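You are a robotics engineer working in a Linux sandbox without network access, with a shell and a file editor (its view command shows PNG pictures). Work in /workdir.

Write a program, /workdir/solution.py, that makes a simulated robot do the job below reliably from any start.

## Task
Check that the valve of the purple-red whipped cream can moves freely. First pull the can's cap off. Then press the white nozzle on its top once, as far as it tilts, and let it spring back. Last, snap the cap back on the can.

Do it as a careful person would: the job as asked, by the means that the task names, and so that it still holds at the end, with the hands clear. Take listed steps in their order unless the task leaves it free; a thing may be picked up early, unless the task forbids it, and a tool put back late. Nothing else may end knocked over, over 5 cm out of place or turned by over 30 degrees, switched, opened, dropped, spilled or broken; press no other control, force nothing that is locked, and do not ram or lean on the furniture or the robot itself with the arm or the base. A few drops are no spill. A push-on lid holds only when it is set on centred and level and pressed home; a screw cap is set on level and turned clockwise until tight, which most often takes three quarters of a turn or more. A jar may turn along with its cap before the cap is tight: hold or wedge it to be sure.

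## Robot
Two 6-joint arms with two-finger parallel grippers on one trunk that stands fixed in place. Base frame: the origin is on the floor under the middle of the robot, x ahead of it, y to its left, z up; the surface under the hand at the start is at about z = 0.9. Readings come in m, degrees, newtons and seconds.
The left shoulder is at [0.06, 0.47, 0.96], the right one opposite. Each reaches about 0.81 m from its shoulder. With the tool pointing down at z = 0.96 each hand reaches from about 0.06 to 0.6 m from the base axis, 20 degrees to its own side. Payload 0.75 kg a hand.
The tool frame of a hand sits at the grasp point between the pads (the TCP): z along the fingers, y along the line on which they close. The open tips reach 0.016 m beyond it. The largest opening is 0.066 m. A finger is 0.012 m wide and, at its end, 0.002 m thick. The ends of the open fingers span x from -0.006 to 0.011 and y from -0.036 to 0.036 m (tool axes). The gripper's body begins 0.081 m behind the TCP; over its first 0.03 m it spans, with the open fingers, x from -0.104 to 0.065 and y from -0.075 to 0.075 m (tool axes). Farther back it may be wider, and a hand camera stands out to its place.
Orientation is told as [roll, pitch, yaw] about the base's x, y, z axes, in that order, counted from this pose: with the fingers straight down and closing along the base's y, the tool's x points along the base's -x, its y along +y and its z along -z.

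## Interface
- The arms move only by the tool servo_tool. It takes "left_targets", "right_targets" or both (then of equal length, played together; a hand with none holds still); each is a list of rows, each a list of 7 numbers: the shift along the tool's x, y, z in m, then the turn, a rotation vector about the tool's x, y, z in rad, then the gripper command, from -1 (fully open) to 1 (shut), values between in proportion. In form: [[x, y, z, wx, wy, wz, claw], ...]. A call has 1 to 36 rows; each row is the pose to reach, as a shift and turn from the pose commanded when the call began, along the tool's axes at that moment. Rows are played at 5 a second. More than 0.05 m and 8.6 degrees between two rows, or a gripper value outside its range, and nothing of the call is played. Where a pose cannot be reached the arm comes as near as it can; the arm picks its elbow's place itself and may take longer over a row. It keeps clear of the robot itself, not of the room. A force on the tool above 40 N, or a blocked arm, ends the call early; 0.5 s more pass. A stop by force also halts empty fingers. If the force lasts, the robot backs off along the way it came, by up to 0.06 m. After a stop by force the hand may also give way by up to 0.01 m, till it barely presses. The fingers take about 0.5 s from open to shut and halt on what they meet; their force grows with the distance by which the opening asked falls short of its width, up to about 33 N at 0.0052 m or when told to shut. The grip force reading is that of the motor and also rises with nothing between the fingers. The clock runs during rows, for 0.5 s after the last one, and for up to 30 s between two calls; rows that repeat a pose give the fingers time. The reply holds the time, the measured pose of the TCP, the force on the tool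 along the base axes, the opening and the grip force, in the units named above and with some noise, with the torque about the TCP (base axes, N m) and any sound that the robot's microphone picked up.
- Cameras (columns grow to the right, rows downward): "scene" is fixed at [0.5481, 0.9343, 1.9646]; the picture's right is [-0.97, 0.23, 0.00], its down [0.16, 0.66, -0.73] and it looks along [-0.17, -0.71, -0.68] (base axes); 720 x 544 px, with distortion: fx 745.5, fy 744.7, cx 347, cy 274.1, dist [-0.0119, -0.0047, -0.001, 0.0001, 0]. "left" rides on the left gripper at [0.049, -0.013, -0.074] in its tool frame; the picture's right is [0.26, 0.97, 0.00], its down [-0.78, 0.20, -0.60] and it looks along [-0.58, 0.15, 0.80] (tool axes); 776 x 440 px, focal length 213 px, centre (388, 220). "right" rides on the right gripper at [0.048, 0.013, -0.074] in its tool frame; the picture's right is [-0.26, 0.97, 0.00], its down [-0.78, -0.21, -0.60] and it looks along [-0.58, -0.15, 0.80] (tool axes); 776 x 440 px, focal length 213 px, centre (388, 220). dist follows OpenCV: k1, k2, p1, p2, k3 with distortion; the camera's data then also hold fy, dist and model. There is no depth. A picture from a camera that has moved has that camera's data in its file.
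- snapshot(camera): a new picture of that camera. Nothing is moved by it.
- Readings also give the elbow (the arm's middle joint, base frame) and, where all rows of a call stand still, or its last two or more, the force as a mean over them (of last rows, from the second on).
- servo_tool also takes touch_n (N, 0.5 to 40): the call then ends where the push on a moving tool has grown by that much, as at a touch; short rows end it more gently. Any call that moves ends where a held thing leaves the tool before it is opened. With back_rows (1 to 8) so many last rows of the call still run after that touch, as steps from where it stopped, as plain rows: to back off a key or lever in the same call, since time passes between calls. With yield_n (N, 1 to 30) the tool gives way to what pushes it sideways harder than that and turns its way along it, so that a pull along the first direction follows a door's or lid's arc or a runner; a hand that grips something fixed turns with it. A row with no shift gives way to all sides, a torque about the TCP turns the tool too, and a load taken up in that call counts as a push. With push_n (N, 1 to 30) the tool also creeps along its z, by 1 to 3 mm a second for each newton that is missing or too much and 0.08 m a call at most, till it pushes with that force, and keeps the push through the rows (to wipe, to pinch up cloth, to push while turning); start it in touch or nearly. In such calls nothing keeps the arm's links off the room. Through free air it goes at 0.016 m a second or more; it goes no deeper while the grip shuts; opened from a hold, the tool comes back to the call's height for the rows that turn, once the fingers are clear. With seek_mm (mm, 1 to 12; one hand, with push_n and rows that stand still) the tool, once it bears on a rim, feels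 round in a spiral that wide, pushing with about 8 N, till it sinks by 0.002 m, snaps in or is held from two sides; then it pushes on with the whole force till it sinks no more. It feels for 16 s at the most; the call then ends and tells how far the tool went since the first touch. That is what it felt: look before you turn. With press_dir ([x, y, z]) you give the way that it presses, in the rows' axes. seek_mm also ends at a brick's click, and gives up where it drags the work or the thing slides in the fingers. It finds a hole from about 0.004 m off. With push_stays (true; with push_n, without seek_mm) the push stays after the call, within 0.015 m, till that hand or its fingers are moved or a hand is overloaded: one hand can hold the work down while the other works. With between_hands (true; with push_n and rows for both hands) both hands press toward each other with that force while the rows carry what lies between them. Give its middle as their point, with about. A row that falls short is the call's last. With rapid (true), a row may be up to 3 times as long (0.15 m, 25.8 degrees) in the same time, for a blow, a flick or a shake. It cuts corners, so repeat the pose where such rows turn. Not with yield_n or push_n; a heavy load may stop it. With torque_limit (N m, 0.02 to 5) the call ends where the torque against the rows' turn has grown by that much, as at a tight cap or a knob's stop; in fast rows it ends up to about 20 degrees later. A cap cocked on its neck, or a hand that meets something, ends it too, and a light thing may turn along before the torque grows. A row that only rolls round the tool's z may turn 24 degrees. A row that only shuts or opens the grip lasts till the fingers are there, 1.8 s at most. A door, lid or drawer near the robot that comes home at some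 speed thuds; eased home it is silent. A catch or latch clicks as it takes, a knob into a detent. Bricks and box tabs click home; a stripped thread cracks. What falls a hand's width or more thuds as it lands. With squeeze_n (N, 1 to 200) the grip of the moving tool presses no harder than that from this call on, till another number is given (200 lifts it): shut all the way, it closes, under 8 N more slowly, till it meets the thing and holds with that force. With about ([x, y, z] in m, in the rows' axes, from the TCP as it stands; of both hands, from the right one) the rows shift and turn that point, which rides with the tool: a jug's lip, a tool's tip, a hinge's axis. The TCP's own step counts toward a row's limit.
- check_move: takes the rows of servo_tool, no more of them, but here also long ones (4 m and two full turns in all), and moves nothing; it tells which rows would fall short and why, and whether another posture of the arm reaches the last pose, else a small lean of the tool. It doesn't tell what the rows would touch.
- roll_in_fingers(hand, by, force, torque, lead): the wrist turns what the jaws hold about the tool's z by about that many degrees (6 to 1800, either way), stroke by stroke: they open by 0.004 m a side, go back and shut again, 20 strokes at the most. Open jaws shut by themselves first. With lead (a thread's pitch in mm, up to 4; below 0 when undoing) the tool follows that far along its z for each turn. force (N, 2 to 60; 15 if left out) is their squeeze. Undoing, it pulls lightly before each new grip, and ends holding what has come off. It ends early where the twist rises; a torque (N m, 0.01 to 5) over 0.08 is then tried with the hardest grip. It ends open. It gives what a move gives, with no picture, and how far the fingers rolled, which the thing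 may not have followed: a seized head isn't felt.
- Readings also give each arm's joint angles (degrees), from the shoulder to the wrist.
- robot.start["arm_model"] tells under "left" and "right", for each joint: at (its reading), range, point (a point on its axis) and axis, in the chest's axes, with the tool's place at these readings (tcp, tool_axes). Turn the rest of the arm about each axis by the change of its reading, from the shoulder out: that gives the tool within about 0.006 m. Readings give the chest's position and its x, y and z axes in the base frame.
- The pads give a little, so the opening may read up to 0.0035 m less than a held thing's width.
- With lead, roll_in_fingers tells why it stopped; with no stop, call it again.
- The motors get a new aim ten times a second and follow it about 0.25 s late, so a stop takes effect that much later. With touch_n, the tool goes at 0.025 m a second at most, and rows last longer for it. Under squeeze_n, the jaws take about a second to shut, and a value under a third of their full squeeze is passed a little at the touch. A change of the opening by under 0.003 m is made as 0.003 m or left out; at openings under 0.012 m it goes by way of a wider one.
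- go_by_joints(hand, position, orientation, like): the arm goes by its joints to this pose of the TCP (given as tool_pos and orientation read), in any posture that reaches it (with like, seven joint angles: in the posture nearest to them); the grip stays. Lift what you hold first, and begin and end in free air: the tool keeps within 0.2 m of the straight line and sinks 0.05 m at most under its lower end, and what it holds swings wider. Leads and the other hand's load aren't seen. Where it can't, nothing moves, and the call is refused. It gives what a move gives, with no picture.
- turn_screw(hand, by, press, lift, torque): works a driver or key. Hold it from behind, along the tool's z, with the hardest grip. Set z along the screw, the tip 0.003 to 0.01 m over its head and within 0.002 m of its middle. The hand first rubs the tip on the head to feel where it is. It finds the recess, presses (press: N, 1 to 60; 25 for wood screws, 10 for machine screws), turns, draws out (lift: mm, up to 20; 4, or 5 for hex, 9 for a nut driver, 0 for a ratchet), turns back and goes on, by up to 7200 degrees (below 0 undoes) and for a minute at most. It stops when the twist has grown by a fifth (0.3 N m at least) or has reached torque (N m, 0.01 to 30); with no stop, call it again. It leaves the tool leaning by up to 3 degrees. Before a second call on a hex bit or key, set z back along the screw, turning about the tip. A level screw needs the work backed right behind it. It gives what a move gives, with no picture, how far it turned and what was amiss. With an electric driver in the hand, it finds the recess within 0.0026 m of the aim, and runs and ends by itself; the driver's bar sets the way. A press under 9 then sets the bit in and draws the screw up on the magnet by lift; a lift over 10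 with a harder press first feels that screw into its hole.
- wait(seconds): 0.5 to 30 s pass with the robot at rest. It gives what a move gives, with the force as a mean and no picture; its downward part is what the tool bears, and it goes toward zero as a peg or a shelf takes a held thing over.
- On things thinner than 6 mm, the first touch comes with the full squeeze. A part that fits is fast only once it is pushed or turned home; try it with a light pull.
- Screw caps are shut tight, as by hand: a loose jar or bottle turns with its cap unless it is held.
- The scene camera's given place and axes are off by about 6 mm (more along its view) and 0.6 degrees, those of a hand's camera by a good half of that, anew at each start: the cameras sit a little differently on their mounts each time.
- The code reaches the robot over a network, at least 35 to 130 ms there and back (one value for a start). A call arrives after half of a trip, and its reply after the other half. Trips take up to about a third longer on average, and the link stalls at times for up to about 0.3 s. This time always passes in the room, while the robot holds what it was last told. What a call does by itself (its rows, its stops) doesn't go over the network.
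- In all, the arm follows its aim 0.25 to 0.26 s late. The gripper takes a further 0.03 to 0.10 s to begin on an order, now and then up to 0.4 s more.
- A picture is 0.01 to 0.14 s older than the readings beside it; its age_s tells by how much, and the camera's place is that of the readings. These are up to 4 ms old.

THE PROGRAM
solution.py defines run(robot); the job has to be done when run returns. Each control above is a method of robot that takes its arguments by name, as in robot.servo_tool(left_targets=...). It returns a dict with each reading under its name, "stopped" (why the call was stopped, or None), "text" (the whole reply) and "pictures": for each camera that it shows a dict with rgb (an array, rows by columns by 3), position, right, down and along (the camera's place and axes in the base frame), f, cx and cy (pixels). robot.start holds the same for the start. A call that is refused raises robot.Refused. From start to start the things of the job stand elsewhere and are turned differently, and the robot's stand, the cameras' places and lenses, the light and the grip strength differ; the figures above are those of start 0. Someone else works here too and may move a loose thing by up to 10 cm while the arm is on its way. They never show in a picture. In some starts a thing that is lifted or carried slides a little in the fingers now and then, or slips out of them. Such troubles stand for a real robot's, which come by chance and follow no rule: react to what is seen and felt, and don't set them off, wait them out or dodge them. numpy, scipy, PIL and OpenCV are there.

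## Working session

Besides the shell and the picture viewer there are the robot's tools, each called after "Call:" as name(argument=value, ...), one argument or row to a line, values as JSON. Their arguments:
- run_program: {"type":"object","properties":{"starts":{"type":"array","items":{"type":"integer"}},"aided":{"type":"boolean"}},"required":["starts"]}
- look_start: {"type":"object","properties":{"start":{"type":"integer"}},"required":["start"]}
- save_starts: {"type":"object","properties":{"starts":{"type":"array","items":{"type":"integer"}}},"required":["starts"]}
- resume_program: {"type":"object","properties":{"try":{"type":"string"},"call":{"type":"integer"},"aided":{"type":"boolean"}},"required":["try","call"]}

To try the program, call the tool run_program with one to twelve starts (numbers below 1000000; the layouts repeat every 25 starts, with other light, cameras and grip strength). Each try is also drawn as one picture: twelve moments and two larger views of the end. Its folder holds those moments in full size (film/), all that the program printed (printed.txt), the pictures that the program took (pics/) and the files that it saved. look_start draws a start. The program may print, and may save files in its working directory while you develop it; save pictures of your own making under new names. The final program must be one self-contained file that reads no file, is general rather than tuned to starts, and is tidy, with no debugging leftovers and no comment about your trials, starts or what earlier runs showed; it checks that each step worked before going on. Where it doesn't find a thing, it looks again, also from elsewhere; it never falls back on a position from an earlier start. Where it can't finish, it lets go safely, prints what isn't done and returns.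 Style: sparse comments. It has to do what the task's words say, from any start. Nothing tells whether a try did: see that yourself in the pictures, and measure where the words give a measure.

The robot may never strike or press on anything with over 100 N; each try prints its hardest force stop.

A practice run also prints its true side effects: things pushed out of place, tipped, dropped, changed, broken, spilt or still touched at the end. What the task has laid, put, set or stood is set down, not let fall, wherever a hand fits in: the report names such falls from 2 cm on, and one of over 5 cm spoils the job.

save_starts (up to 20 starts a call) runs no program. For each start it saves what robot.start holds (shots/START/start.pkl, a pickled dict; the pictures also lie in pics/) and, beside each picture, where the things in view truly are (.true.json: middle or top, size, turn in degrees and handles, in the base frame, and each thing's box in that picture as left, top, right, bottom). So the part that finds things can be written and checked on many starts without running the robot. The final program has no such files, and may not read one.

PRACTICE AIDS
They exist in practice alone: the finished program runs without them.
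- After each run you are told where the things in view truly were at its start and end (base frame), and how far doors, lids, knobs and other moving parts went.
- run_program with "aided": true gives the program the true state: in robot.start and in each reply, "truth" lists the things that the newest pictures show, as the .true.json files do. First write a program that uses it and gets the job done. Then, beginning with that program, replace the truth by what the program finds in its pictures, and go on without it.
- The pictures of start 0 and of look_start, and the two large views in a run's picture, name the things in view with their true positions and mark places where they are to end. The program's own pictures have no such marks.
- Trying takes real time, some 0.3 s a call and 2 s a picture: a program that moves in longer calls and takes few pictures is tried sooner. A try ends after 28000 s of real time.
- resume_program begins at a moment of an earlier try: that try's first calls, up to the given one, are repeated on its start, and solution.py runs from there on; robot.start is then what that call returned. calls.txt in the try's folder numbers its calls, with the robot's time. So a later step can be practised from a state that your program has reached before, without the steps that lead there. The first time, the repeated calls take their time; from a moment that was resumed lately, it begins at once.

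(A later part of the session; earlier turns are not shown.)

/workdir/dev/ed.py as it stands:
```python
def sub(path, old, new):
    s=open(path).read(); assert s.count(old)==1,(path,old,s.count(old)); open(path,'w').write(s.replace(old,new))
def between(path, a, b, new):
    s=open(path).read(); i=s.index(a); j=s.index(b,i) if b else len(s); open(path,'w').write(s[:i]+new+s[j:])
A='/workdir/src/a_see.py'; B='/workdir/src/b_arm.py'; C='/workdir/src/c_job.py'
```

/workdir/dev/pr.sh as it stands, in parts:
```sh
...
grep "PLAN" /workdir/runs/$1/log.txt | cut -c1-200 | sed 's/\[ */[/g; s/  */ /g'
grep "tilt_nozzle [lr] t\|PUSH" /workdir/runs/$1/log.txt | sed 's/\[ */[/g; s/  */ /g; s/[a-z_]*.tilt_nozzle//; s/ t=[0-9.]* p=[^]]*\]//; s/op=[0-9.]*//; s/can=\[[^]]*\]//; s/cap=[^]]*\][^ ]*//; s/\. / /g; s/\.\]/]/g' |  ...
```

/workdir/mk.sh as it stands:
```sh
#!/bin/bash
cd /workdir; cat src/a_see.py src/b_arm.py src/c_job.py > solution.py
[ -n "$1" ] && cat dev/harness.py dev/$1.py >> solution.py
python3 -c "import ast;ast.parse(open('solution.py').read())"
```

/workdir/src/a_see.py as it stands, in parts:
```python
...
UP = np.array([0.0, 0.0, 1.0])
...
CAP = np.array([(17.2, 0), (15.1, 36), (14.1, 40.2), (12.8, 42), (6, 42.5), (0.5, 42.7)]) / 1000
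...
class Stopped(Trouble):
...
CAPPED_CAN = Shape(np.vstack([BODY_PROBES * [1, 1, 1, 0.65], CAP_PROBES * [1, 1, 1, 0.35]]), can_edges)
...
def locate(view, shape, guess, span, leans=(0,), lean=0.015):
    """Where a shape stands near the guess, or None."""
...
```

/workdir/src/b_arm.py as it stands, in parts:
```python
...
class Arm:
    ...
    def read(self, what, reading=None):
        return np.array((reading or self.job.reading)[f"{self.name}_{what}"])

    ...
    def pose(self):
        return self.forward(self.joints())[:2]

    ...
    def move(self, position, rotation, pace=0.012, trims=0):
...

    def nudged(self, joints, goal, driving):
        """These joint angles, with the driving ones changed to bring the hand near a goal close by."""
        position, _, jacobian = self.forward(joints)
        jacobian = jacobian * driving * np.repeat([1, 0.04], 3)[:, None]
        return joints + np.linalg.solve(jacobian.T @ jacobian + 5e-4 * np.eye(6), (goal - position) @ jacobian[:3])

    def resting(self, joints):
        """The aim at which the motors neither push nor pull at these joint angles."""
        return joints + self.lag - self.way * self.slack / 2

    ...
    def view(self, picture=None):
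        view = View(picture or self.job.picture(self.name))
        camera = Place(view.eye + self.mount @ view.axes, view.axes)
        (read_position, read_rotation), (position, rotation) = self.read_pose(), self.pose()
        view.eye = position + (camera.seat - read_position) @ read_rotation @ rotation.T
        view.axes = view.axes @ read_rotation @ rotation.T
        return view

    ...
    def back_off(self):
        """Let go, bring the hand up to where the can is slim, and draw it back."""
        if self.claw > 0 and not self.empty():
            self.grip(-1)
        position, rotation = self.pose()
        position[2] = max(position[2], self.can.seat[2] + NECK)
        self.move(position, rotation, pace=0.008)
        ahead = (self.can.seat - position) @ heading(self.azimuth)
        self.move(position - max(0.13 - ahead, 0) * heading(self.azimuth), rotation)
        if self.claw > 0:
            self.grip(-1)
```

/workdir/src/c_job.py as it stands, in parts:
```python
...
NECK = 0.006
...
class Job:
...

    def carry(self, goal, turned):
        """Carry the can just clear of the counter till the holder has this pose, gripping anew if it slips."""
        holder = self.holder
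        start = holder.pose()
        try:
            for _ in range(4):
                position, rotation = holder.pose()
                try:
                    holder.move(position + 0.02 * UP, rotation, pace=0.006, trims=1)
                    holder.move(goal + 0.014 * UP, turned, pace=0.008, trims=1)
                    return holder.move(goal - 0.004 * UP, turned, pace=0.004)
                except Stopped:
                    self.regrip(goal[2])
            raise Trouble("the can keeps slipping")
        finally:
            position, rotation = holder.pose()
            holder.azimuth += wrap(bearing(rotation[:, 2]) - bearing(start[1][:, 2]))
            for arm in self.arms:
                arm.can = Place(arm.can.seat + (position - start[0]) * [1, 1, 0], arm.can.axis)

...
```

```bash
cd /workdir && sed -n '/put_back\|#12[6-9] /,$p' runs/049_start117/log.txt | sed 's/\[ */[/g; s/  */ /g; s/ cap=.*//' | cut -c1-150 | tail -32; echo; sed -n '/#13[5-9] /,$p' runs/049_start92/log.txt | sed 's/\[ */[/g; s/  */ /g; s/ cap=.*//' | cut -c1-150 | tail -12
```

```text
#126 leave_cap/relax l t=136.8 p=[545.4 58.8 1090.1] F=[7 -5 3] op=65.9 can=[547 50 984]/1/-92.0
 move miss=[0. 0. 0.] 0.0deg q=[40 22 71 1 30 -2]
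#127 back_off/move l t=140.0 p=[451. 145.4 1095.5] F=[12 -9 3] op=65.9 can=[547 50 984]/1/-92.0
 move miss=[0.3 2.8 5.3] 1.0deg q=[40 -3 104 0 21 -1]
#128 grip/relax r t=141.4 p=[577.5 22.7 1021.6] F=[-1 -2 -1] op=64.5 can=[547 50 985]/1/-92.0
#129 regrip/grip r t=142.8 p=[577.9 22.5 1022.1] F=[1 1 -2] op=65.9 can=[548 51 984]/0/-92.0
#130 regrip/move r t=144.4 p=[577.5 23.4 1010.4] F=[0 0 5] op=65.9 can=[548 51 984]/0/-92.0
#131 regrip/move r t=145.6 p=[576.8 23. 1008.3] F=[4 4 5] op=65.9 can=[548 51 984]/0/-92.0
 move miss=[-0.7 0.1 -0.1] 0.6deg q=[39 43 71 -42 -27 39]
#132 grip/relax r t=147.0 p=[577.1 22.8 1006.6] F=[-2 -3 -3] op=65.9 can=[548 51 984]/0/-92.0
#133 grip_can/grip r t=148.4 p=[577.1 22.8 1006.9] F=[-3 -4 0] op=64.5 can=[548 51 984]/0/-92.0
#134 carry/move r t=150.2 p=[578.1 22.4 1031.2] F=[4 2 0] op=64.5 can=[547 49 984]/0/-92.0
#135 carry/move r t=151.4 p=[576.7 22.6 1031.8] F=[15 13 0] op=64.5 can=[546 50 985]/0/-92.0
 move miss=[-1. 0.3 3.5] 0.4deg q=[39 41 70 -48 -24 45]
#136 carry/move r t=154.4 p=[626.9 -13.2 1037.2] F=[-21 -11 5] op=64.5 can=[591 14 984]/1/-87.0
#137 carry/move r t=155.6 p=[629.4 -14.8 1036.9] F=[-14 -7 6] op=64.5 can=[594 13 984]/1/-87.0
 move miss=[-2.8 2.5 5.8] 1.4deg q=[31 47 58 -68 -32 65]
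#138 carry/move r t=158.0 p=[629.8 -14.7 1035. ] F=[1 4 14] op=64.5 can=[596 13 984]/0/-88.0
 move miss=[-2.1 2.7 23.3] 2.6deg q=[31 47 59 -64 -33 60]
#139 grip/relax r t=159.4 p=[629.4 -14.8 1035.1] F=[9 8 7] op=64.5 can=[595 13 984]/0/-88.0
#140 back_off/grip r t=160.8 p=[630.2 -15. 1025.6] F=[1 1 4] op=65.9 can=[596 13 984]/0/-88.0
#141 back_off/move r t=163.0 p=[633.3 -16.4 1040.3] F=[-1 1 -9] op=65.9 can=[597 12 984]/1/-88.0
 move miss=[2.9 -1.1 -32.7] 3.5deg q=[31 46 57 -75 -30 70]
#142 back_off/move r t=166.2 p=[585.4 -131.8 1073.1] F=[20 9 -3] op=65.9 can=[590 2 984]/0/-66.0
 move miss=[1.8 -5.2 5.3] 1.1deg q=[22 26 90 -63 -43 53]

 move miss=[-1.4 1.2 -2.1] 1.3deg q=[40 52 49 -70 -21 69]
#145 carry/move r t=168.6 p=[631.5 -15.2 1030.3] F=[28 16 -8] op=64.4 can=[596 11 999]/1/-86.0
#146 carry/move r t=170.0 p=[632.3 -15.1 1032.3] F=[-18 -11 2] op=64.4 can=[596 11 1000]/1/-86.0
 move miss=[-1. 0.6 1.3] 0.4deg q=[30 48 57 -69 -34 65]
#147 carry/move r t=172.0 p=[632.5 -15.4 1015.7] F=[4 3 4] op=64.4 can=[597 11 984]/1/-86.0
 move miss=[-0.7 0.3 3.7] 0.5deg q=[30 49 58 -66 -35 61]
#148 grip/relax r t=173.4 p=[632.9 -15.8 1015.3] F=[6 3 -3] op=64.4 can=[597 10 984]/1/-86.0
#149 back_off/grip r t=174.8 p=[633.3 -16.3 1015.6] F=[6 4 -3] op=66.1 can=[598 11 984]/0/-86.0
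#150 back_off/move r t=177.3 p=[632.3 -18.3 1079.5] F=[-1 -2 -8] op=66.1 can=[598 11 984]/0/-86.0
 move miss=[-0.9 -2. 6.2] 0.3deg q=[30 45 54 -76 -32 74]
#151 back_off/move r t=180.3 p=[584.6 -126.5 1074.9] F=[20 8 -3] op=66.1 can=[598 11 984]/0/-86.0
 move miss=[-0.5 1.1 5.5] 0.9deg q=[21 26 88 -64 -45 55]
```

```bash
cd /workdir && python3 - <<'EOF'
exec(open('/workdir/dev/ed.py').read())
sub(B,'''    def nudged(self''','''    def set_down(self, position, rotation):
        """Lower a load onto the counter; falling short there tells nothing about friction."""
        slack, middle = self.slack, self.resting(0)
        self.move(position, rotation, pace=0.004)
        self.slack, self.lag = slack, middle + self.way * slack / 2

    def nudged(self''')
sub(B,'''        position, rotation = self.pose()
        position[2] = max(position[2], self.can.seat[2] + NECK)
        self.move(position, rotation, pace=0.008)
        ahead =''','''        position, rotation = self.pose()
        position[2] = max(position[2], self.can.seat[2] + NECK)
        for _ in range(3):
            if self.pose()[0][2] < position[2] - 0.006:
                self.move(position, rotation, pace=0.008)
        ahead =''')
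sub(C,'''                    holder.move(position + 0.02 * UP, rotation, pace=0.006, trims=1)
                    holder.move(goal + 0.014 * UP, turned, pace=0.008, trims=1)
                    return holder.move(goal - 0.004 * UP, turned, pace=0.004)
''','''                    holder.move(position + 0.02 * UP, rotation, pace=0.006, trims=1)
                    self.check_lifted()
                    holder.move(goal + 0.014 * UP, turned, pace=0.008, trims=1)
                    return holder.set_down(goal - 0.004 * UP, turned)
''')
sub(C,'''    def carry(self, goal, turned):''','''    def check_lifted(self):
        place = locate(self.opener.view(), CAPPED_CAN, self.opener.can, 0.03)
        if place is not None and place.seat[2] < self.opener.can.seat[2] + 0.007:
            raise Stopped("the can has slipped in the fingers")

    def carry(self, goal, turned):''')
EOF
./mk.sh x1; sed -n '/def carry/,/def let_go/p' src/c_job.py
```

```text
    def carry(self, goal, turned):
        """Carry the can just clear of the counter till the holder has this pose, gripping anew if it slips."""
        holder = self.holder
        start = holder.pose()
        try:
            for _ in range(4):
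                position, rotation = holder.pose()
                try:
                    holder.move(position + 0.02 * UP, rotation, pace=0.006, trims=1)
                    self.check_lifted()
                    holder.move(goal + 0.014 * UP, turned, pace=0.008, trims=1)
                    return holder.set_down(goal - 0.004 * UP, turned)
                except Stopped:
                    self.regrip(goal[2])
            raise Trouble("the can keeps slipping")
        finally:
            position, rotation = holder.pose()
            holder.azimuth += wrap(bearing(rotation[:, 2]) - bearing(start[1][:, 2]))
            for arm in self.arms:
                arm.can = Place(arm.can.seat + (position - start[0]) * [1, 1, 0], arm.can.axis)

    def put_back(self):
        self.regrip(self.origin[0][2])
        self.carry(*self.origin)

    def let_go(self):
```

Call:
run_program(
  starts=[117,167,192,217,242,267],
  aided=true,
)

```text
start 117: the program ran to its end; ended at 185 s after 151 calls; force stops 0; side effects: none; picture: runs/050_start117/film.png
truly, at the start (base frame, m): whipped cream can middle [0.598, 0.012, 0.984], turned -92.0 degrees
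truly, at the end (base frame, m): whipped cream can middle [0.597, 0.01, 0.984], turned -88.0 degrees; can cap middle [0.597, 0.01, 1.088], turned -96.0 degrees; banana slice middle [0.835, 0.002, 0.937], turned 74.0 degrees; banana slice middle [0.866, -0.026, 0.939], turned -150.0 degrees; banana slice middle [0.847, 0.031, 0.934], turned -38.0 degrees; banana slice middle [0.866, 0.004, 0.931], turned 46.0 degrees; banana slice middle [0.867, 0.052, 0.931], turned -120.0 degrees; banana slice middle [0.897, -0.021, 0.932], turned 129.0 degrees; embossed plate middle [0.902, 0.026, 0.929], turned -78.0 degrees; stand mixer beater middle [0.82, -0.41, 1.031], turned to 0.0 degrees (shut 0.0, open 180.0); banana slice middle [0.927, -0.03, 0.934], turned -65.0 degrees; mixer bowl middle [0.82, -0.428, 1.016], turned -90.0 degrees; banana slice middle [0.928, 0.002, 0.946], turned -93.0 degrees; banana slice middle [0.926, 0.0, 0.939], turned -176.0 degrees; banana slice middle [0.925, 0.0, 0.931], turned 101.0 degrees; banana slice middle [0.918, 0.032, 0.939], turned 99.0 degrees
truly, parts that move: cream nozzle turns from 0 (shut) to 14 (open) degrees: 0 at the start, 0 to 14 on the way, 0 at the end; valve stem turns from -14 (shut) to 14 (open) degrees: -0 at the start, -3 to 2.6 on the way, 0 at the end; stand mixer beater turns from 0 (shut) to 180 (open) degrees: 0 at the start, 0 to 0 on the way, 0 at the end

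start 167: the program ran to its end; ended at 180 s after 142 calls; force stops 0; side effects: none; picture: runs/050_start167/film.png
truly, at the start (base frame, m): whipped cream can middle [0.598, 0.012, 0.984], turned -92.0 degrees; can cap middle [0.598, 0.012, 1.088], turned -92.0 degrees
truly, at the end (base frame, m): whipped cream can middle [0.597, 0.011, 0.984], turned -87.0 degrees; can cap middle [0.597, 0.011, 1.088], turned -92.0 degrees; banana slice middle [0.835, 0.002, 0.937], turned 74.0 degrees; banana slice middle [0.866, -0.026, 0.939], turned -150.0 degrees; banana slice middle [0.847, 0.031, 0.934], turned -38.0 degrees; banana slice middle [0.866, 0.004, 0.931], turned 46.0 degrees; banana slice middle [0.867, 0.052, 0.931], turned -120.0 degrees; banana slice middle [0.897, -0.021, 0.932], turned 129.0 degrees; embossed plate middle [0.902, 0.026, 0.929], turned -78.0 degrees; banana slice middle [0.927, -0.031, 0.934], turned -65.0 degrees; mixer bowl middle [0.82, -0.428, 1.016], turned -90.0 degrees; banana slice middle [0.928, 0.001, 0.946], turned -93.0 degrees; banana slice middle [0.926, 0.0, 0.939], turned -176.0 degrees; banana slice middle [0.925, 0.0, 0.931], turned 101.0 degrees; banana slice middle [0.918, 0.032, 0.939], turned 99.0 degrees; banana slice middle [0.946, -0.08, 0.924], turned -70.0 degrees
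truly, parts that move: cream nozzle turns from 0 (shut) to 14 (open) degrees: 0 at the start, 0 to 14 on the way, 0 at the end; valve stem turns from -14 (shut) to 14 (open) degrees: -0 at the start, -0.2 to 3.6 on the way, 0 at the end

start 192: the program ran to its end; ended at 166 s after 135 calls; force stops 0; side effects: none; picture: runs/050_start192/film.png
truly, at the start (base frame, m): whipped cream can middle [0.598, 0.012, 0.984], turned -92.0 degrees; can cap middle [0.598, 0.012, 1.088], turned -92.0 degrees
truly, at the end (base frame, m): whipped cream can middle [0.597, 0.009, 0.984], turned -89.0 degrees; can cap middle [0.597, 0.009, 1.088], turned -82.0 degrees; banana slice middle [0.835, 0.002, 0.937], turned 74.0 degrees; banana slice middle [0.866, -0.026, 0.939], turned -150.0 degrees; banana slice middle [0.847, 0.031, 0.934], turned -38.0 degrees; banana slice middle [0.866, 0.004, 0.931], turned 46.0 degrees; banana slice middle [0.867, 0.052, 0.931], turned -120.0 degrees; banana slice middle [0.897, -0.021, 0.932], turned 129.0 degrees; embossed plate middle [0.902, 0.026, 0.929], turned -78.0 degrees; stand mixer beater middle [0.82, -0.41, 1.031], turned to 0.0 degrees (shut 0.0, open 180.0); banana slice middle [0.927, -0.03, 0.934], turned -65.0 degrees; mixer bowl middle [0.82, -0.428, 1.016], turned -90.0 degrees; banana slice middle [0.928, 0.002, 0.946], turned -93.0 degrees; banana slice middle [0.926, 0.0, 0.939], turned -176.0 degrees; banana slice middle [0.925, 0.0, 0.931], turned 101.0 degrees; banana slice middle [0.918, 0.032, 0.939], turned 99.0 degrees
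truly, parts that move: cream nozzle turns from 0 (shut) to 14 (open) degrees: -0 at the start, -0 to 14 on the way, 0 at the end; valve stem turns from -14 (shut) to 14 (open) degrees: -0 at the start, -0 to 7.1 on the way, -0 at the end; stand mixer beater turns from 0 (shut) to 180 (open) degrees: 0 at the start, 0 to 0 on the way, 0 at the end

start 217: the program ran to its end; ended at 181 s after 146 calls; force stops 0; side effects: none; picture: runs/050_start217/film.png
truly, at the start (base frame, m): whipped cream can middle [0.598, 0.012, 0.984], turned -92.0 degrees; can cap middle [0.598, 0.012, 1.088], turned -92.0 degrees
truly, at the end (base frame, m): whipped cream can middle [0.601, 0.01, 0.984], turned -87.0 degrees; can cap middle [0.601, 0.01, 1.088], turned -91.0 degrees; banana slice middle [0.835, 0.002, 0.937], turned 74.0 degrees; banana slice middle [0.866, -0.026, 0.939], turned -150.0 degrees; banana slice middle [0.847, 0.031, 0.934], turned -38.0 degrees; banana slice middle [0.866, 0.004, 0.931], turned 46.0 degrees; banana slice middle [0.867, 0.052, 0.931], turned -120.0 degrees; banana slice middle [0.897, -0.021, 0.932], turned 129.0 degrees; embossed plate middle [0.902, 0.026, 0.929], turned -78.0 degrees; stand mixer beater middle [0.82, -0.41, 1.031], turned to 0.0 degrees (shut 0.0, open 180.0); banana slice middle [0.927, -0.03, 0.934], turned -65.0 degrees; mixer bowl middle [0.82, -0.428, 1.016], turned -90.0 degrees; banana slice middle [0.928, 0.002, 0.946], turned -93.0 degrees; banana slice middle [0.926, 0.0, 0.939], turned -176.0 degrees; banana slice middle [0.925, 0.0, 0.931], turned 101.0 degrees; banana slice middle [0.918, 0.032, 0.939], turned 99.0 degrees
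truly, parts that move: cream nozzle turns from 0 (shut) to 14 (open) degrees: -0 at the start, -0 to 14 on the way, 0 at the end; valve stem turns from -14 (shut) to 14 (open) degrees: -0 at the start, -0 to 6.6 on the way, 0 at the end; stand mixer beater turns from 0 (shut) to 180 (open) degrees: 0 at the start, 0 to 0 on the way, 0 at the end

start 242: the program ran to its end; ended at 235 s after 197 calls; force stops 1, the hardest at 40 N; side effects: none; picture: runs/050_start242/film.png
truly, at the start (base frame, m): whipped cream can middle [0.598, 0.012, 0.984], turned -92.0 degrees
truly, at the end (base frame, m): whipped cream can middle [0.595, 0.016, 0.984], turned -90.0 degrees; can cap middle [0.595, 0.016, 1.088], turned -105.0 degrees; banana slice middle [0.835, 0.002, 0.937], turned 74.0 degrees; banana slice middle [0.866, -0.026, 0.939], turned -150.0 degrees; banana slice middle [0.847, 0.031, 0.934], turned -38.0 degrees; banana slice middle [0.866, 0.004, 0.931], turned 46.0 degrees; banana slice middle [0.867, 0.052, 0.931], turned -120.0 degrees; banana slice middle [0.897, -0.021, 0.932], turned 129.0 degrees; embossed plate middle [0.902, 0.026, 0.929], turned -78.0 degrees; banana slice middle [0.927, -0.03, 0.934], turned -65.0 degrees; stand mixer beater middle [0.82, -0.41, 1.031], turned to 0.0 degrees (shut 0.0, open 180.0); banana slice middle [0.928, 0.002, 0.946], turned -93.0 degrees; banana slice middle [0.926, 0.0, 0.939], turned -176.0 degrees; banana slice middle [0.918, 0.032, 0.939], turned 99.0 degrees; banana slice middle [0.925, 0.0, 0.931], turned 101.0 degrees; mixer bowl middle [0.82, -0.428, 1.016], turned -90.0 degrees
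truly, parts that move: cream nozzle turns from 0 (shut) to 14 (open) degrees: 0 at the start, 0 to 14 on the way, 0 at the end; valve stem turns from -14 (shut) to 14 (open) degrees: 0 at the start, 0 to 4.5 on the way, 0 at the end; stand mixer beater turns from 0 (shut) to 180 (open) degrees: 0 at the start, 0 to 0 on the way, 0 at the end

start 267: the program ran to its end; ended at 180 s after 149 calls; force stops 0; side effects: none; picture: runs/050_start267/film.png
truly, at the start (base frame, m): whipped cream can middle [0.598, 0.012, 0.984], turned -92.0 degrees; can cap middle [0.598, 0.012, 1.088], turned -92.0 degrees
truly, at the end (base frame, m): whipped cream can middle [0.598, 0.013, 0.984], turned -87.0 degrees; can cap middle [0.598, 0.013, 1.088], turned -87.0 degrees; banana slice middle [0.835, 0.002, 0.937], turned 74.0 degrees; banana slice middle [0.866, -0.026, 0.939], turned -150.0 degrees; banana slice middle [0.847, 0.031, 0.934], turned -38.0 degrees; banana slice middle [0.866, 0.004, 0.931], turned 46.0 degrees; banana slice middle [0.867, 0.052, 0.931], turned -120.0 degrees; banana slice middle [0.897, -0.021, 0.932], turned 129.0 degrees; embossed plate middle [0.902, 0.026, 0.929], turned -78.0 degrees; banana slice middle [0.927, -0.03, 0.934], turned -65.0 degrees; mixer bowl middle [0.82, -0.428, 1.016], turned -90.0 degrees; banana slice middle [0.928, 0.002, 0.946], turned -93.0 degrees; banana slice middle [0.926, 0.0, 0.939], turned -176.0 degrees; banana slice middle [0.925, 0.0, 0.931], turned 101.0 degrees; banana slice middle [0.918, 0.032, 0.939], turned 99.0 degrees; banana slice middle [0.946, -0.08, 0.924], turned -70.0 degrees
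truly, parts that move: cream nozzle turns from 0 (shut) to 14 (open) degrees: 0 at the start, 0 to 14 on the way, 0 at the end; valve stem turns from -14 (shut) to 14 (open) degrees: -0 at the start, -0.9 to 7.4 on the way, -0 at the end
```

```bash
cd /workdir && ./mk.sh; grep "NOTE\|stopped" runs/050*/log.txt | sed 's/  */ /g; s/ p=.*op=/ op=/' | cut -c1-230; echo; for k in 117 167 192 217 242 267; do echo "$k: $(grep -A1 'check_lifted snap' runs/050_start$k/log.txt | grep loc | sed 's/.*moved=//; s/  */ /g' | tr '\n' ' ') | $(grep -c regrip/grip runs/050_start$k/log.txt) regrips"; done; python3 dev/sz.py 050 | cut -c1-250; python3 dev/pl.py 050 | cut -c1-250
```

```text
runs/050_start242/log.txt:#139 snap_cap/push_home l t=158.5 op=33.3 can=[529 91 984]/0/-98.0 cap=[ 526 95 1085]/9/-108.0 noz=0.0,0.0 stopped in row 3 (left hand): the force on the tool passed its limit at 40 N (the readings are fr
runs/050_start242/log.txt: NOTE snap_cap Trouble("the cap doesn't snap on") 

117: [-1.4 -0.5 0.2] [ 0.1 1.7 17.3] [ 0.5 1.7 17.3]  | 3 regrips
167: [-0.1 0. 19.7] [ 6.3 1.2 18.3]  | 2 regrips
192: [-0.4 0.9 16.4] [ 2.1 -0.6 19.9]  | 2 regrips
217: [ 1.1 0.5 15. ] [ 1.7 -0.4 16.2]  | 2 regrips
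242: [ 2.4 -1.2 14.4] [ 3.3 -3.8 14.4]  | 2 regrips
267: [ 1.2 -0.6 17.8] [ 1.8 -0.1 16.8]  | 2 regrips
117  set(4) r0.7 z2.4 t4; push(1) r0.6 z1.1 t2 F 5 16 15* 
167  set(4) r0.4 z2.2 t0; push(2) r0.4 z2.4 t2 F 0 10 14* 
192  set(5) r0.5 z2.0 t3; push(1) r0.8 z0.7 t1 F 3 10 11 20* 
217  set(4) r0.4 z2.0 t1; push(1) r1.1 z0.7 t1 F 10 11 18* 
242  set(4) r0.9 z0.6 t0; push(4) r2.3 z1.3 t1 F 5 8 15 22 34 30 4 set(5) r0.3 z1.0 t1; push(2) r0.8 z1.3 t2 F 0 14* 
267  set(5) r0.6 z1.1 t2; push(1) r0.9 z0.9 t2 F 4 13 15 17* 
_start117 C rel=-156 8:2.9/0.0n5.3 10:4.1/-0.1n7.5 12:5.0/-0.1n9.2* 14:6.2/-0.1n11.3 16:7.2/-0.1n13.4 18:7.3/0.1n13.5 20:7.9/0.3n14.0 22:8.0/0.8n14.0 24:8.1/1.2n14.0 26:8.1/1.7n14.0
_start167 C rel=-146 8:4.5/0.0n7.1 10:5.2/0.3n9.1* 12:5.7/0.5n9.7 14:6.6/0.4n11.1 16:7.5/0.5n12.9 18:8.2/0.6n14.0 20:8.0/0.5n13.9 22:8.6/0.6n14.0 24:8.7/0.7n13.5 26:9.5/0.8n14.0 28:9.7/1.0n14.0
_start192 C rel=-155 8:4.9/-0.1n6.4 10:6.6/-0.2n9.1* 12:7.3/-0.3n10.3 14:8.4/-0.3n12.1 16:9.1/-0.3n12.9 18:9.2/-0.2n13.3 20:9.7/-0.2n14.0 22:9.7/0.1n14.0 24:9.8/0.2n14.0
_start217 C rel=-158 8:3.9/0.0n4.7 10:4.8/0.2n6.6 12:5.2/0.2n6.9 14:6.2/0.3n9.5* 16:6.6/0.2n9.9 18:8.2/0.2n12.3 20:8.8/0.3n13.2 22:9.3/0.4n14.0 24:9.7/0.8n14.0 26:9.1/1.0n14.0 28:9.2/1.2n14.0 30:9.1/1.3n14.0
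_start242 C rel=-150 8:2.8/0.1n4.7 10:4.4/0.2n7.7 12:6.0/0.2n9.9* 14:6.8/0.3n11.9 16:8.3/0.3n14.0 18:8.0/0.4n14.0 20:8.4/0.6n14.0 22:8.4/0.7n14.0 24:8.6/0.8n14.0 26:8.3/1.1n14.0
_start267 C rel=-157 8:3.8/-0.1n4.3 10:5.3/-0.1n6.7 12:5.7/-0.1n8.0 14:7.1/0.0n10.3* 16:7.4/0.0n11.0 18:8.7/0.0n12.5 20:9.7/0.3n14.0 22:9.6/0.3n14.0 24:9.6/0.4n14.0 26:10.2/0.4n14.0 28:10.1/0.5n14.0 30:10.1/0.6n14.0
```

```bash
cd /workdir && python3 - <<'EOF'
import re,glob,numpy as np
vec=lambda s: np.array([float(x) for x in s.split()])
res=[]
for f in sorted(glob.glob('runs/03[3-9]*/log.txt')+glob.glob('runs/04[1-9]*/log.txt')+glob.glob('runs/05*/log.txt')):
    caps=[];who=''
    for l in open(f):
        if l.startswith('#') and ' snap ' not in l: who=l.split()[1]
        if 'leave_cap' in who and caps: break
        if l.startswith('   CAP'):
            a=re.findall(r'\[([^]]*)\]',l); caps.append((who,vec(a[0]),vec(a[1])))
    if len(caps)>1:
        d=[(np.linalg.norm(b[1]-a[1]),np.linalg.norm(b[2]-a[2]),b[0]) for a,b in zip(caps,caps[1:])]
        m=max(d); res.append((round(m[0],1),round(m[1],1),m[2],f.split('/')[1]))
print(len(res)); 
for r in sorted(res)[-10:]: print(r)
EOF
sed -n '/take_can\/travel r/,/take_can\/hold_down/p' runs/050_start117/log.txt | grep "^#.*op=" | sed 's/\[ */[/g; s/  */ /g; s/ cap=.*//' | cut -c1-150 | sed -n '9,24p'
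```

```text
55
(np.float64(1.8), np.float64(5.9), 'lower_cap/move', '035_start44')
(np.float64(1.9), np.float64(3.5), 'lower_cap/move', '041_start59')
(np.float64(2.0), np.float64(3.5), 'lower_cap/move', '041_start50')
(np.float64(2.0), np.float64(3.8), 'lower_cap/move', '041_start53')
(np.float64(2.2), np.float64(2.8), 'raise_cap/move', '041_start56')
(np.float64(2.8), np.float64(7.4), 'lower_cap/move', '049_start77')
(np.float64(3.0), np.float64(1.0), 'raise_cap/move', '035_start38')
(np.float64(3.4), np.float64(5.6), 'lower_cap/move', '035_start46')
(np.float64(3.5), np.float64(4.4), 'raise_cap/move', '049_start142')
(np.float64(5.2), np.float64(1.0), 'lower_cap/move', '049_start80')
#21 grip/relax r t=33.9 p=[632.5 -16.2 1018.5] F=[7 4 -2] op=65.9 can=[598 12 984]/0/-92.0
#22 grip_can/grip r t=35.5 p=[632.4 -16.2 1018.5] F=[8 3 0] op=64.8 can=[598 12 984]/0/-92.0
#23 carry/move r t=37.3 p=[633. -16.5 1025.1] F=[6 3 -10] op=64.8 can=[597 12 989]/1/-92.0
#24 carry/move r t=38.7 p=[631.8 -17.1 1045.4] F=[-1 -1 -2] op=63.7 can=[597 11 984]/1/-92.0
#26 grip/relax r t=40.4 p=[632.2 -17.1 1047.6] F=[-2 -3 0] op=63.6 can=[598 11 986]/1/-93.0
#27 regrip/grip r t=41.8 p=[631.9 -16.9 1048.1] F=[-8 -4 0] op=65.9 can=[599 12 984]/1/-94.0
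#28 regrip/move r t=44.0 p=[632.7 -17.3 1019.1] F=[4 3 7] op=65.9 can=[599 12 984]/0/-94.0
#29 regrip/move r t=45.2 p=[633.1 -17.2 1016.5] F=[2 2 4] op=65.9 can=[599 12 984]/0/-94.0
#30 regrip/move r t=46.8 p=[632.1 -16.7 1015.5] F=[19 12 -6] op=65.9 can=[599 12 984]/1/-94.0
#31 grip/relax r t=48.0 p=[632. -16.7 1015.9] F=[1 1 -3] op=65.9 can=[599 12 984]/0/-94.0
#32 grip_can/grip r t=49.5 p=[632.1 -16.7 1015.9] F=[3 1 0] op=65.0 can=[599 12 984]/1/-94.0
#33 carry/move r t=51.3 p=[633.5 -16.5 1028.8] F=[-2 -1 -12] op=65.0 can=[599 13 996]/1/-94.0
#34 carry/move r t=52.5 p=[632.8 -17.2 1033.9] F=[26 16 -6] op=65.0 can=[598 12 1001]/1/-94.0
#36 carry/move r t=55.6 p=[579.5 24.1 1029.8] F=[22 16 -8] op=65.0 can=[548 53 1001]/1/-97.0
#37 carry/move r t=56.8 p=[579.4 23.7 1028.3] F=[22 17 -8] op=65.0 can=[548 52 1000]/1/-97.0
#38 set_down/move r t=59.0 p=[579.6 23.1 1011.4] F=[-1 1 4] op=65.0 can=[549 51 984]/0/-97.0
```

```bash
cd /workdir && for r in 049_start80 049_start142; do echo == $r; sed -n '/pull_cap\/tug/,/leave_cap/p' runs/$r/log.txt | grep "CAP\|op=" | grep -v tilt_nozzle | sed 's/\[ */[/g; s/  */ /g; s/ t=[0-9.]*//; s/ can=[^ ]* [^ ]* [^ ]*//; s/ noz=.*//' | cut -c1-130; done
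```

```text
== 049_start80
#29 pull_cap/tug r p=[406.2 67.6 1079.7] F=[0 1 -12] op=34.3 cap=[405 76 1088]/0/124.0 
#30 pull_cap/tug r p=[406.7 67.8 1096.8] F=[0 -1 -6] op=34.0 cap=[405 76 1106]/2/125.0 ['heard: pop'] 
#31 pull_cap/tug r p=[406.2 67.4 1107.1] F=[0 1 -6] op=34.0 cap=[404 76 1116]/3/125.0 
#32 raise_cap/move r p=[406.4 67.6 1133. ] F=[-10 -17 -9] op=34.0 cap=[405 76 1141]/3/125.0 
 CAP [9.8 -1.8 14.9] [-47.8 1.2 -31.5] 0.034
#34 press_nozzle/move r p=[444.6 44.6 1138.4] F=[14 22 7] op=34.0 cap=[440 55 1147]/16/125.0
#35 press_nozzle/move r p=[444.2 42.5 1106.9] F=[16 20 7] op=34.0 cap=[439 52 1116]/17/125.0
#37 press_nozzle/move r p=[437.2 49.3 1106.9] F=[2 1 6] op=34.0 cap=[433 59 1115]/17/125.0
#38 press_nozzle/move r p=[439.1 49.5 1104.8] F=[-6 -9 0] op=34.0 cap=[434 59 1113]/17/124.0
#40 press_nozzle/move r p=[435.2 53.4 1102.8] F=[-10 -16 -7] op=34.0 cap=[430 63 1111]/17/125.0
#41 press_nozzle/move r p=[435.2 53.6 1103.6] F=[-11 -19 -8] op=34.0 cap=[430 63 1112]/17/125.0
#69 press_nozzle/move r p=[440.9 47. 1104.8] F=[13 21 5] op=34.0 cap=[436 57 1113]/17/125.0
#71 raise_cap/move r p=[440.9 46.6 1133.3] F=[-12 -18 -10] op=34.0 cap=[436 56 1142]/18/125.0
 CAP [10.5 -0.2 12. ] [-47. 0.7 -32.8] 0.034
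#73 set_cap_on/move r p=[405.6 70.9 1134.5] F=[-14 -22 -12] op=34.0 cap=[404 80 1142]/1/125.0
#74 set_cap_on/move r p=[406.3 70.4 1134.7] F=[-14 -21 -11] op=34.0 cap=[405 80 1143]/1/125.0
 CAP [10.4 -0.2 12.2] [-47.3 0.5 -32.4] 0.034
#76 lower_cap/move r p=[408. 69.5 1099.6] F=[15 22 7] op=34.0 cap=[407 78 1107]/1/125.0
 CAP [10.6 -0.5 12.4] [-47.2 0.8 -32.4] 0.034
#78 lower_cap/move r p=[406.3 68.9 1084.8] F=[10 18 4] op=34.0 cap=[405 77 1092]/1/125.0
 CAP [10. -0. 13.5] [-44.1 0.7 -36.6] 0.034
#80 lower_cap/move r p=[406. 69.2 1083.5] F=[-12 -22 -8] op=34.0 cap=[406 79 1090]/6/125.0
 CAP [7.9 -1.8 17.9] [-44.6 1.2 -35.9] 0.034
#82 lower_cap/move r p=[403.4 65.5 1083.7] F=[16 28 6] op=34.0 cap=[403 75 1091]/5/125.0
#83 lower_cap/move r p=[403.2 65.3 1083.9] F=[18 26 6] op=34.0 cap=[403 75 1091]/5/125.0
#84 lower_cap/move r p=[402.6 64.8 1083.9] F=[21 28 7] op=34.0 cap=[402 75 1091]/5/125.0
 CAP [7.6 -2.1 18.4] [-44.4 1.6 -36.2] 0.034
#86 lower_cap/move r p=[399.8 62.7 1084.5] F=[21 30 6] op=34.0 cap=[399 72 1092]/5/125.0
#87 lower_cap/move r p=[399.2 61.6 1084.9] F=[20 29 6] op=33.8 cap=[399 72 1092]/5/127.0
 CAP [6.8 -2.3 20.8] [-43.4 1.5 -37.4] 0.0338
#89 lower_cap/move r p=[394.5 57.2 1086.5] F=[20 28 6] op=33.5 cap=[394 68 1094]/5/127.0
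 CAP [7.2 -1.8 19. ] [-45.6 0.3 -34.7] 0.0335
#91 grip/relax r p=[394.9 56.7 1086.1] F=[4 5 3] op=33.5 cap=[395 67 1093]/5/127.0
#92 leave_cap/grip r p=[395.2 56.4 1086.1] F=[-5 -8 -5] op=65.6 cap=[399 69 1087]/0/124.0
== 049_start142
#41 pull_cap/tug l p=[558.1 63.4 1103. ] F=[1 -1 -6] op=35.0 cap=[559 52 1106]/2/-96.0 ['heard: pop'] 
#42 pull_cap/tug l p=[557.8 63.5 1103.9] F=[1 -2 -6] op=35.0 cap=[559 52 1107]/2/-96.0 
#43 raise_cap/move l p=[554.6 59.9 1139.6] F=[-16 11 -9] op=35.0 cap=[557 50 1142]/2/-97.0 
 CAP [10.3 0.6 11.5] [-47.8 -0.5 -31.6] 0.035
#45 press_nozzle/move l p=[587.4 96.2 1139.6] F=[19 -16 7] op=35.0 cap=[588 83 1144]/17/-96.0
#46 press_nozzle/move l p=[587. 98.3 1112.7] F=[19 -14 5] op=35.0 cap=[586 84 1117]/17/-95.0
#48 press_nozzle/move l p=[585. 93. 1111.] F=[-1 2 4] op=35.0 cap=[584 79 1116]/17/-95.0
#49 press_nozzle/move l p=[583.3 90.9 1109.3] F=[-6 6 -1] op=35.0 cap=[583 77 1114]/17/-95.0
#51 press_nozzle/move l p=[582.4 87.5 1112.1] F=[-15 13 -6] op=35.0 cap=[582 73 1117]/17/-96.0
#87 press_nozzle/move l p=[583.4 91.4 1109. ] F=[16 -12 2] op=34.3 cap=[582 78 1113]/18/-104.0
#89 raise_cap/move l p=[581.9 89.7 1136.8] F=[-15 13 -8] op=34.3 cap=[581 77 1142]/18/-104.0
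 CAP [12.4 0.3 8.7] [-50.1 -0.6 -27.8] 0.0343
#91 set_cap_on/move l p=[553. 58.4 1142.4] F=[4 -3 -6] op=34.3 cap=[553 48 1146]/2/-104.0
#92 set_cap_on/move l p=[555.2 58.1 1139.3] F=[-14 11 -5] op=34.3 cap=[555 48 1143]/1/-104.0
 CAP [12.2 0.2 8.6] [-50.2 -0.5 -27.6] 0.0343
#94 lower_cap/move l p=[556.7 62.4 1103.6] F=[16 -14 4] op=34.3 cap=[555 51 1107]/2/-105.0
 CAP [12.6 0.1 8.4] [-50.4 -0.4 -27.2] 0.0343
#96 lower_cap/move l p=[557.3 60.6 1088.8] F=[3 -1 6] op=34.3 cap=[556 49 1093]/2/-104.0
#97 lower_cap/move l p=[557.7 61.4 1087.8] F=[16 -14 3] op=33.3 cap=[555 52 1092]/2/-115.0
#98 lower_cap/move l p=[557.5 62. 1090. ] F=[13 -12 0] op=33.3 cap=[554 52 1094]/2/-114.0
 CAP [12.9 0.5 7.1] [-49.6 1.3 -28.6] 0.0333
#100 lower_cap/move l p=[556. 58.9 1088.6] F=[-14 13 -6] op=33.3 cap=[554 50 1093]/1/-115.0
#101 lower_cap/move l p=[557.8 58.9 1086.3] F=[-17 13 -6] op=33.3 cap=[556 50 1091]/1/-115.0
 CAP [12.6 0.7 6.9] [-49.9 1.3 -28.2] 0.0333
#103 grip/relax l p=[557.7 59. 1085. ] F=[10 -8 10] op=33.3 cap=[555 50 1089]/1/-115.0
#104 leave_cap/grip l p=[556.7 59.1 1083. ] F=[1 -1 3] op=66.0 cap=[555 51 1089]/1/-113.0
```

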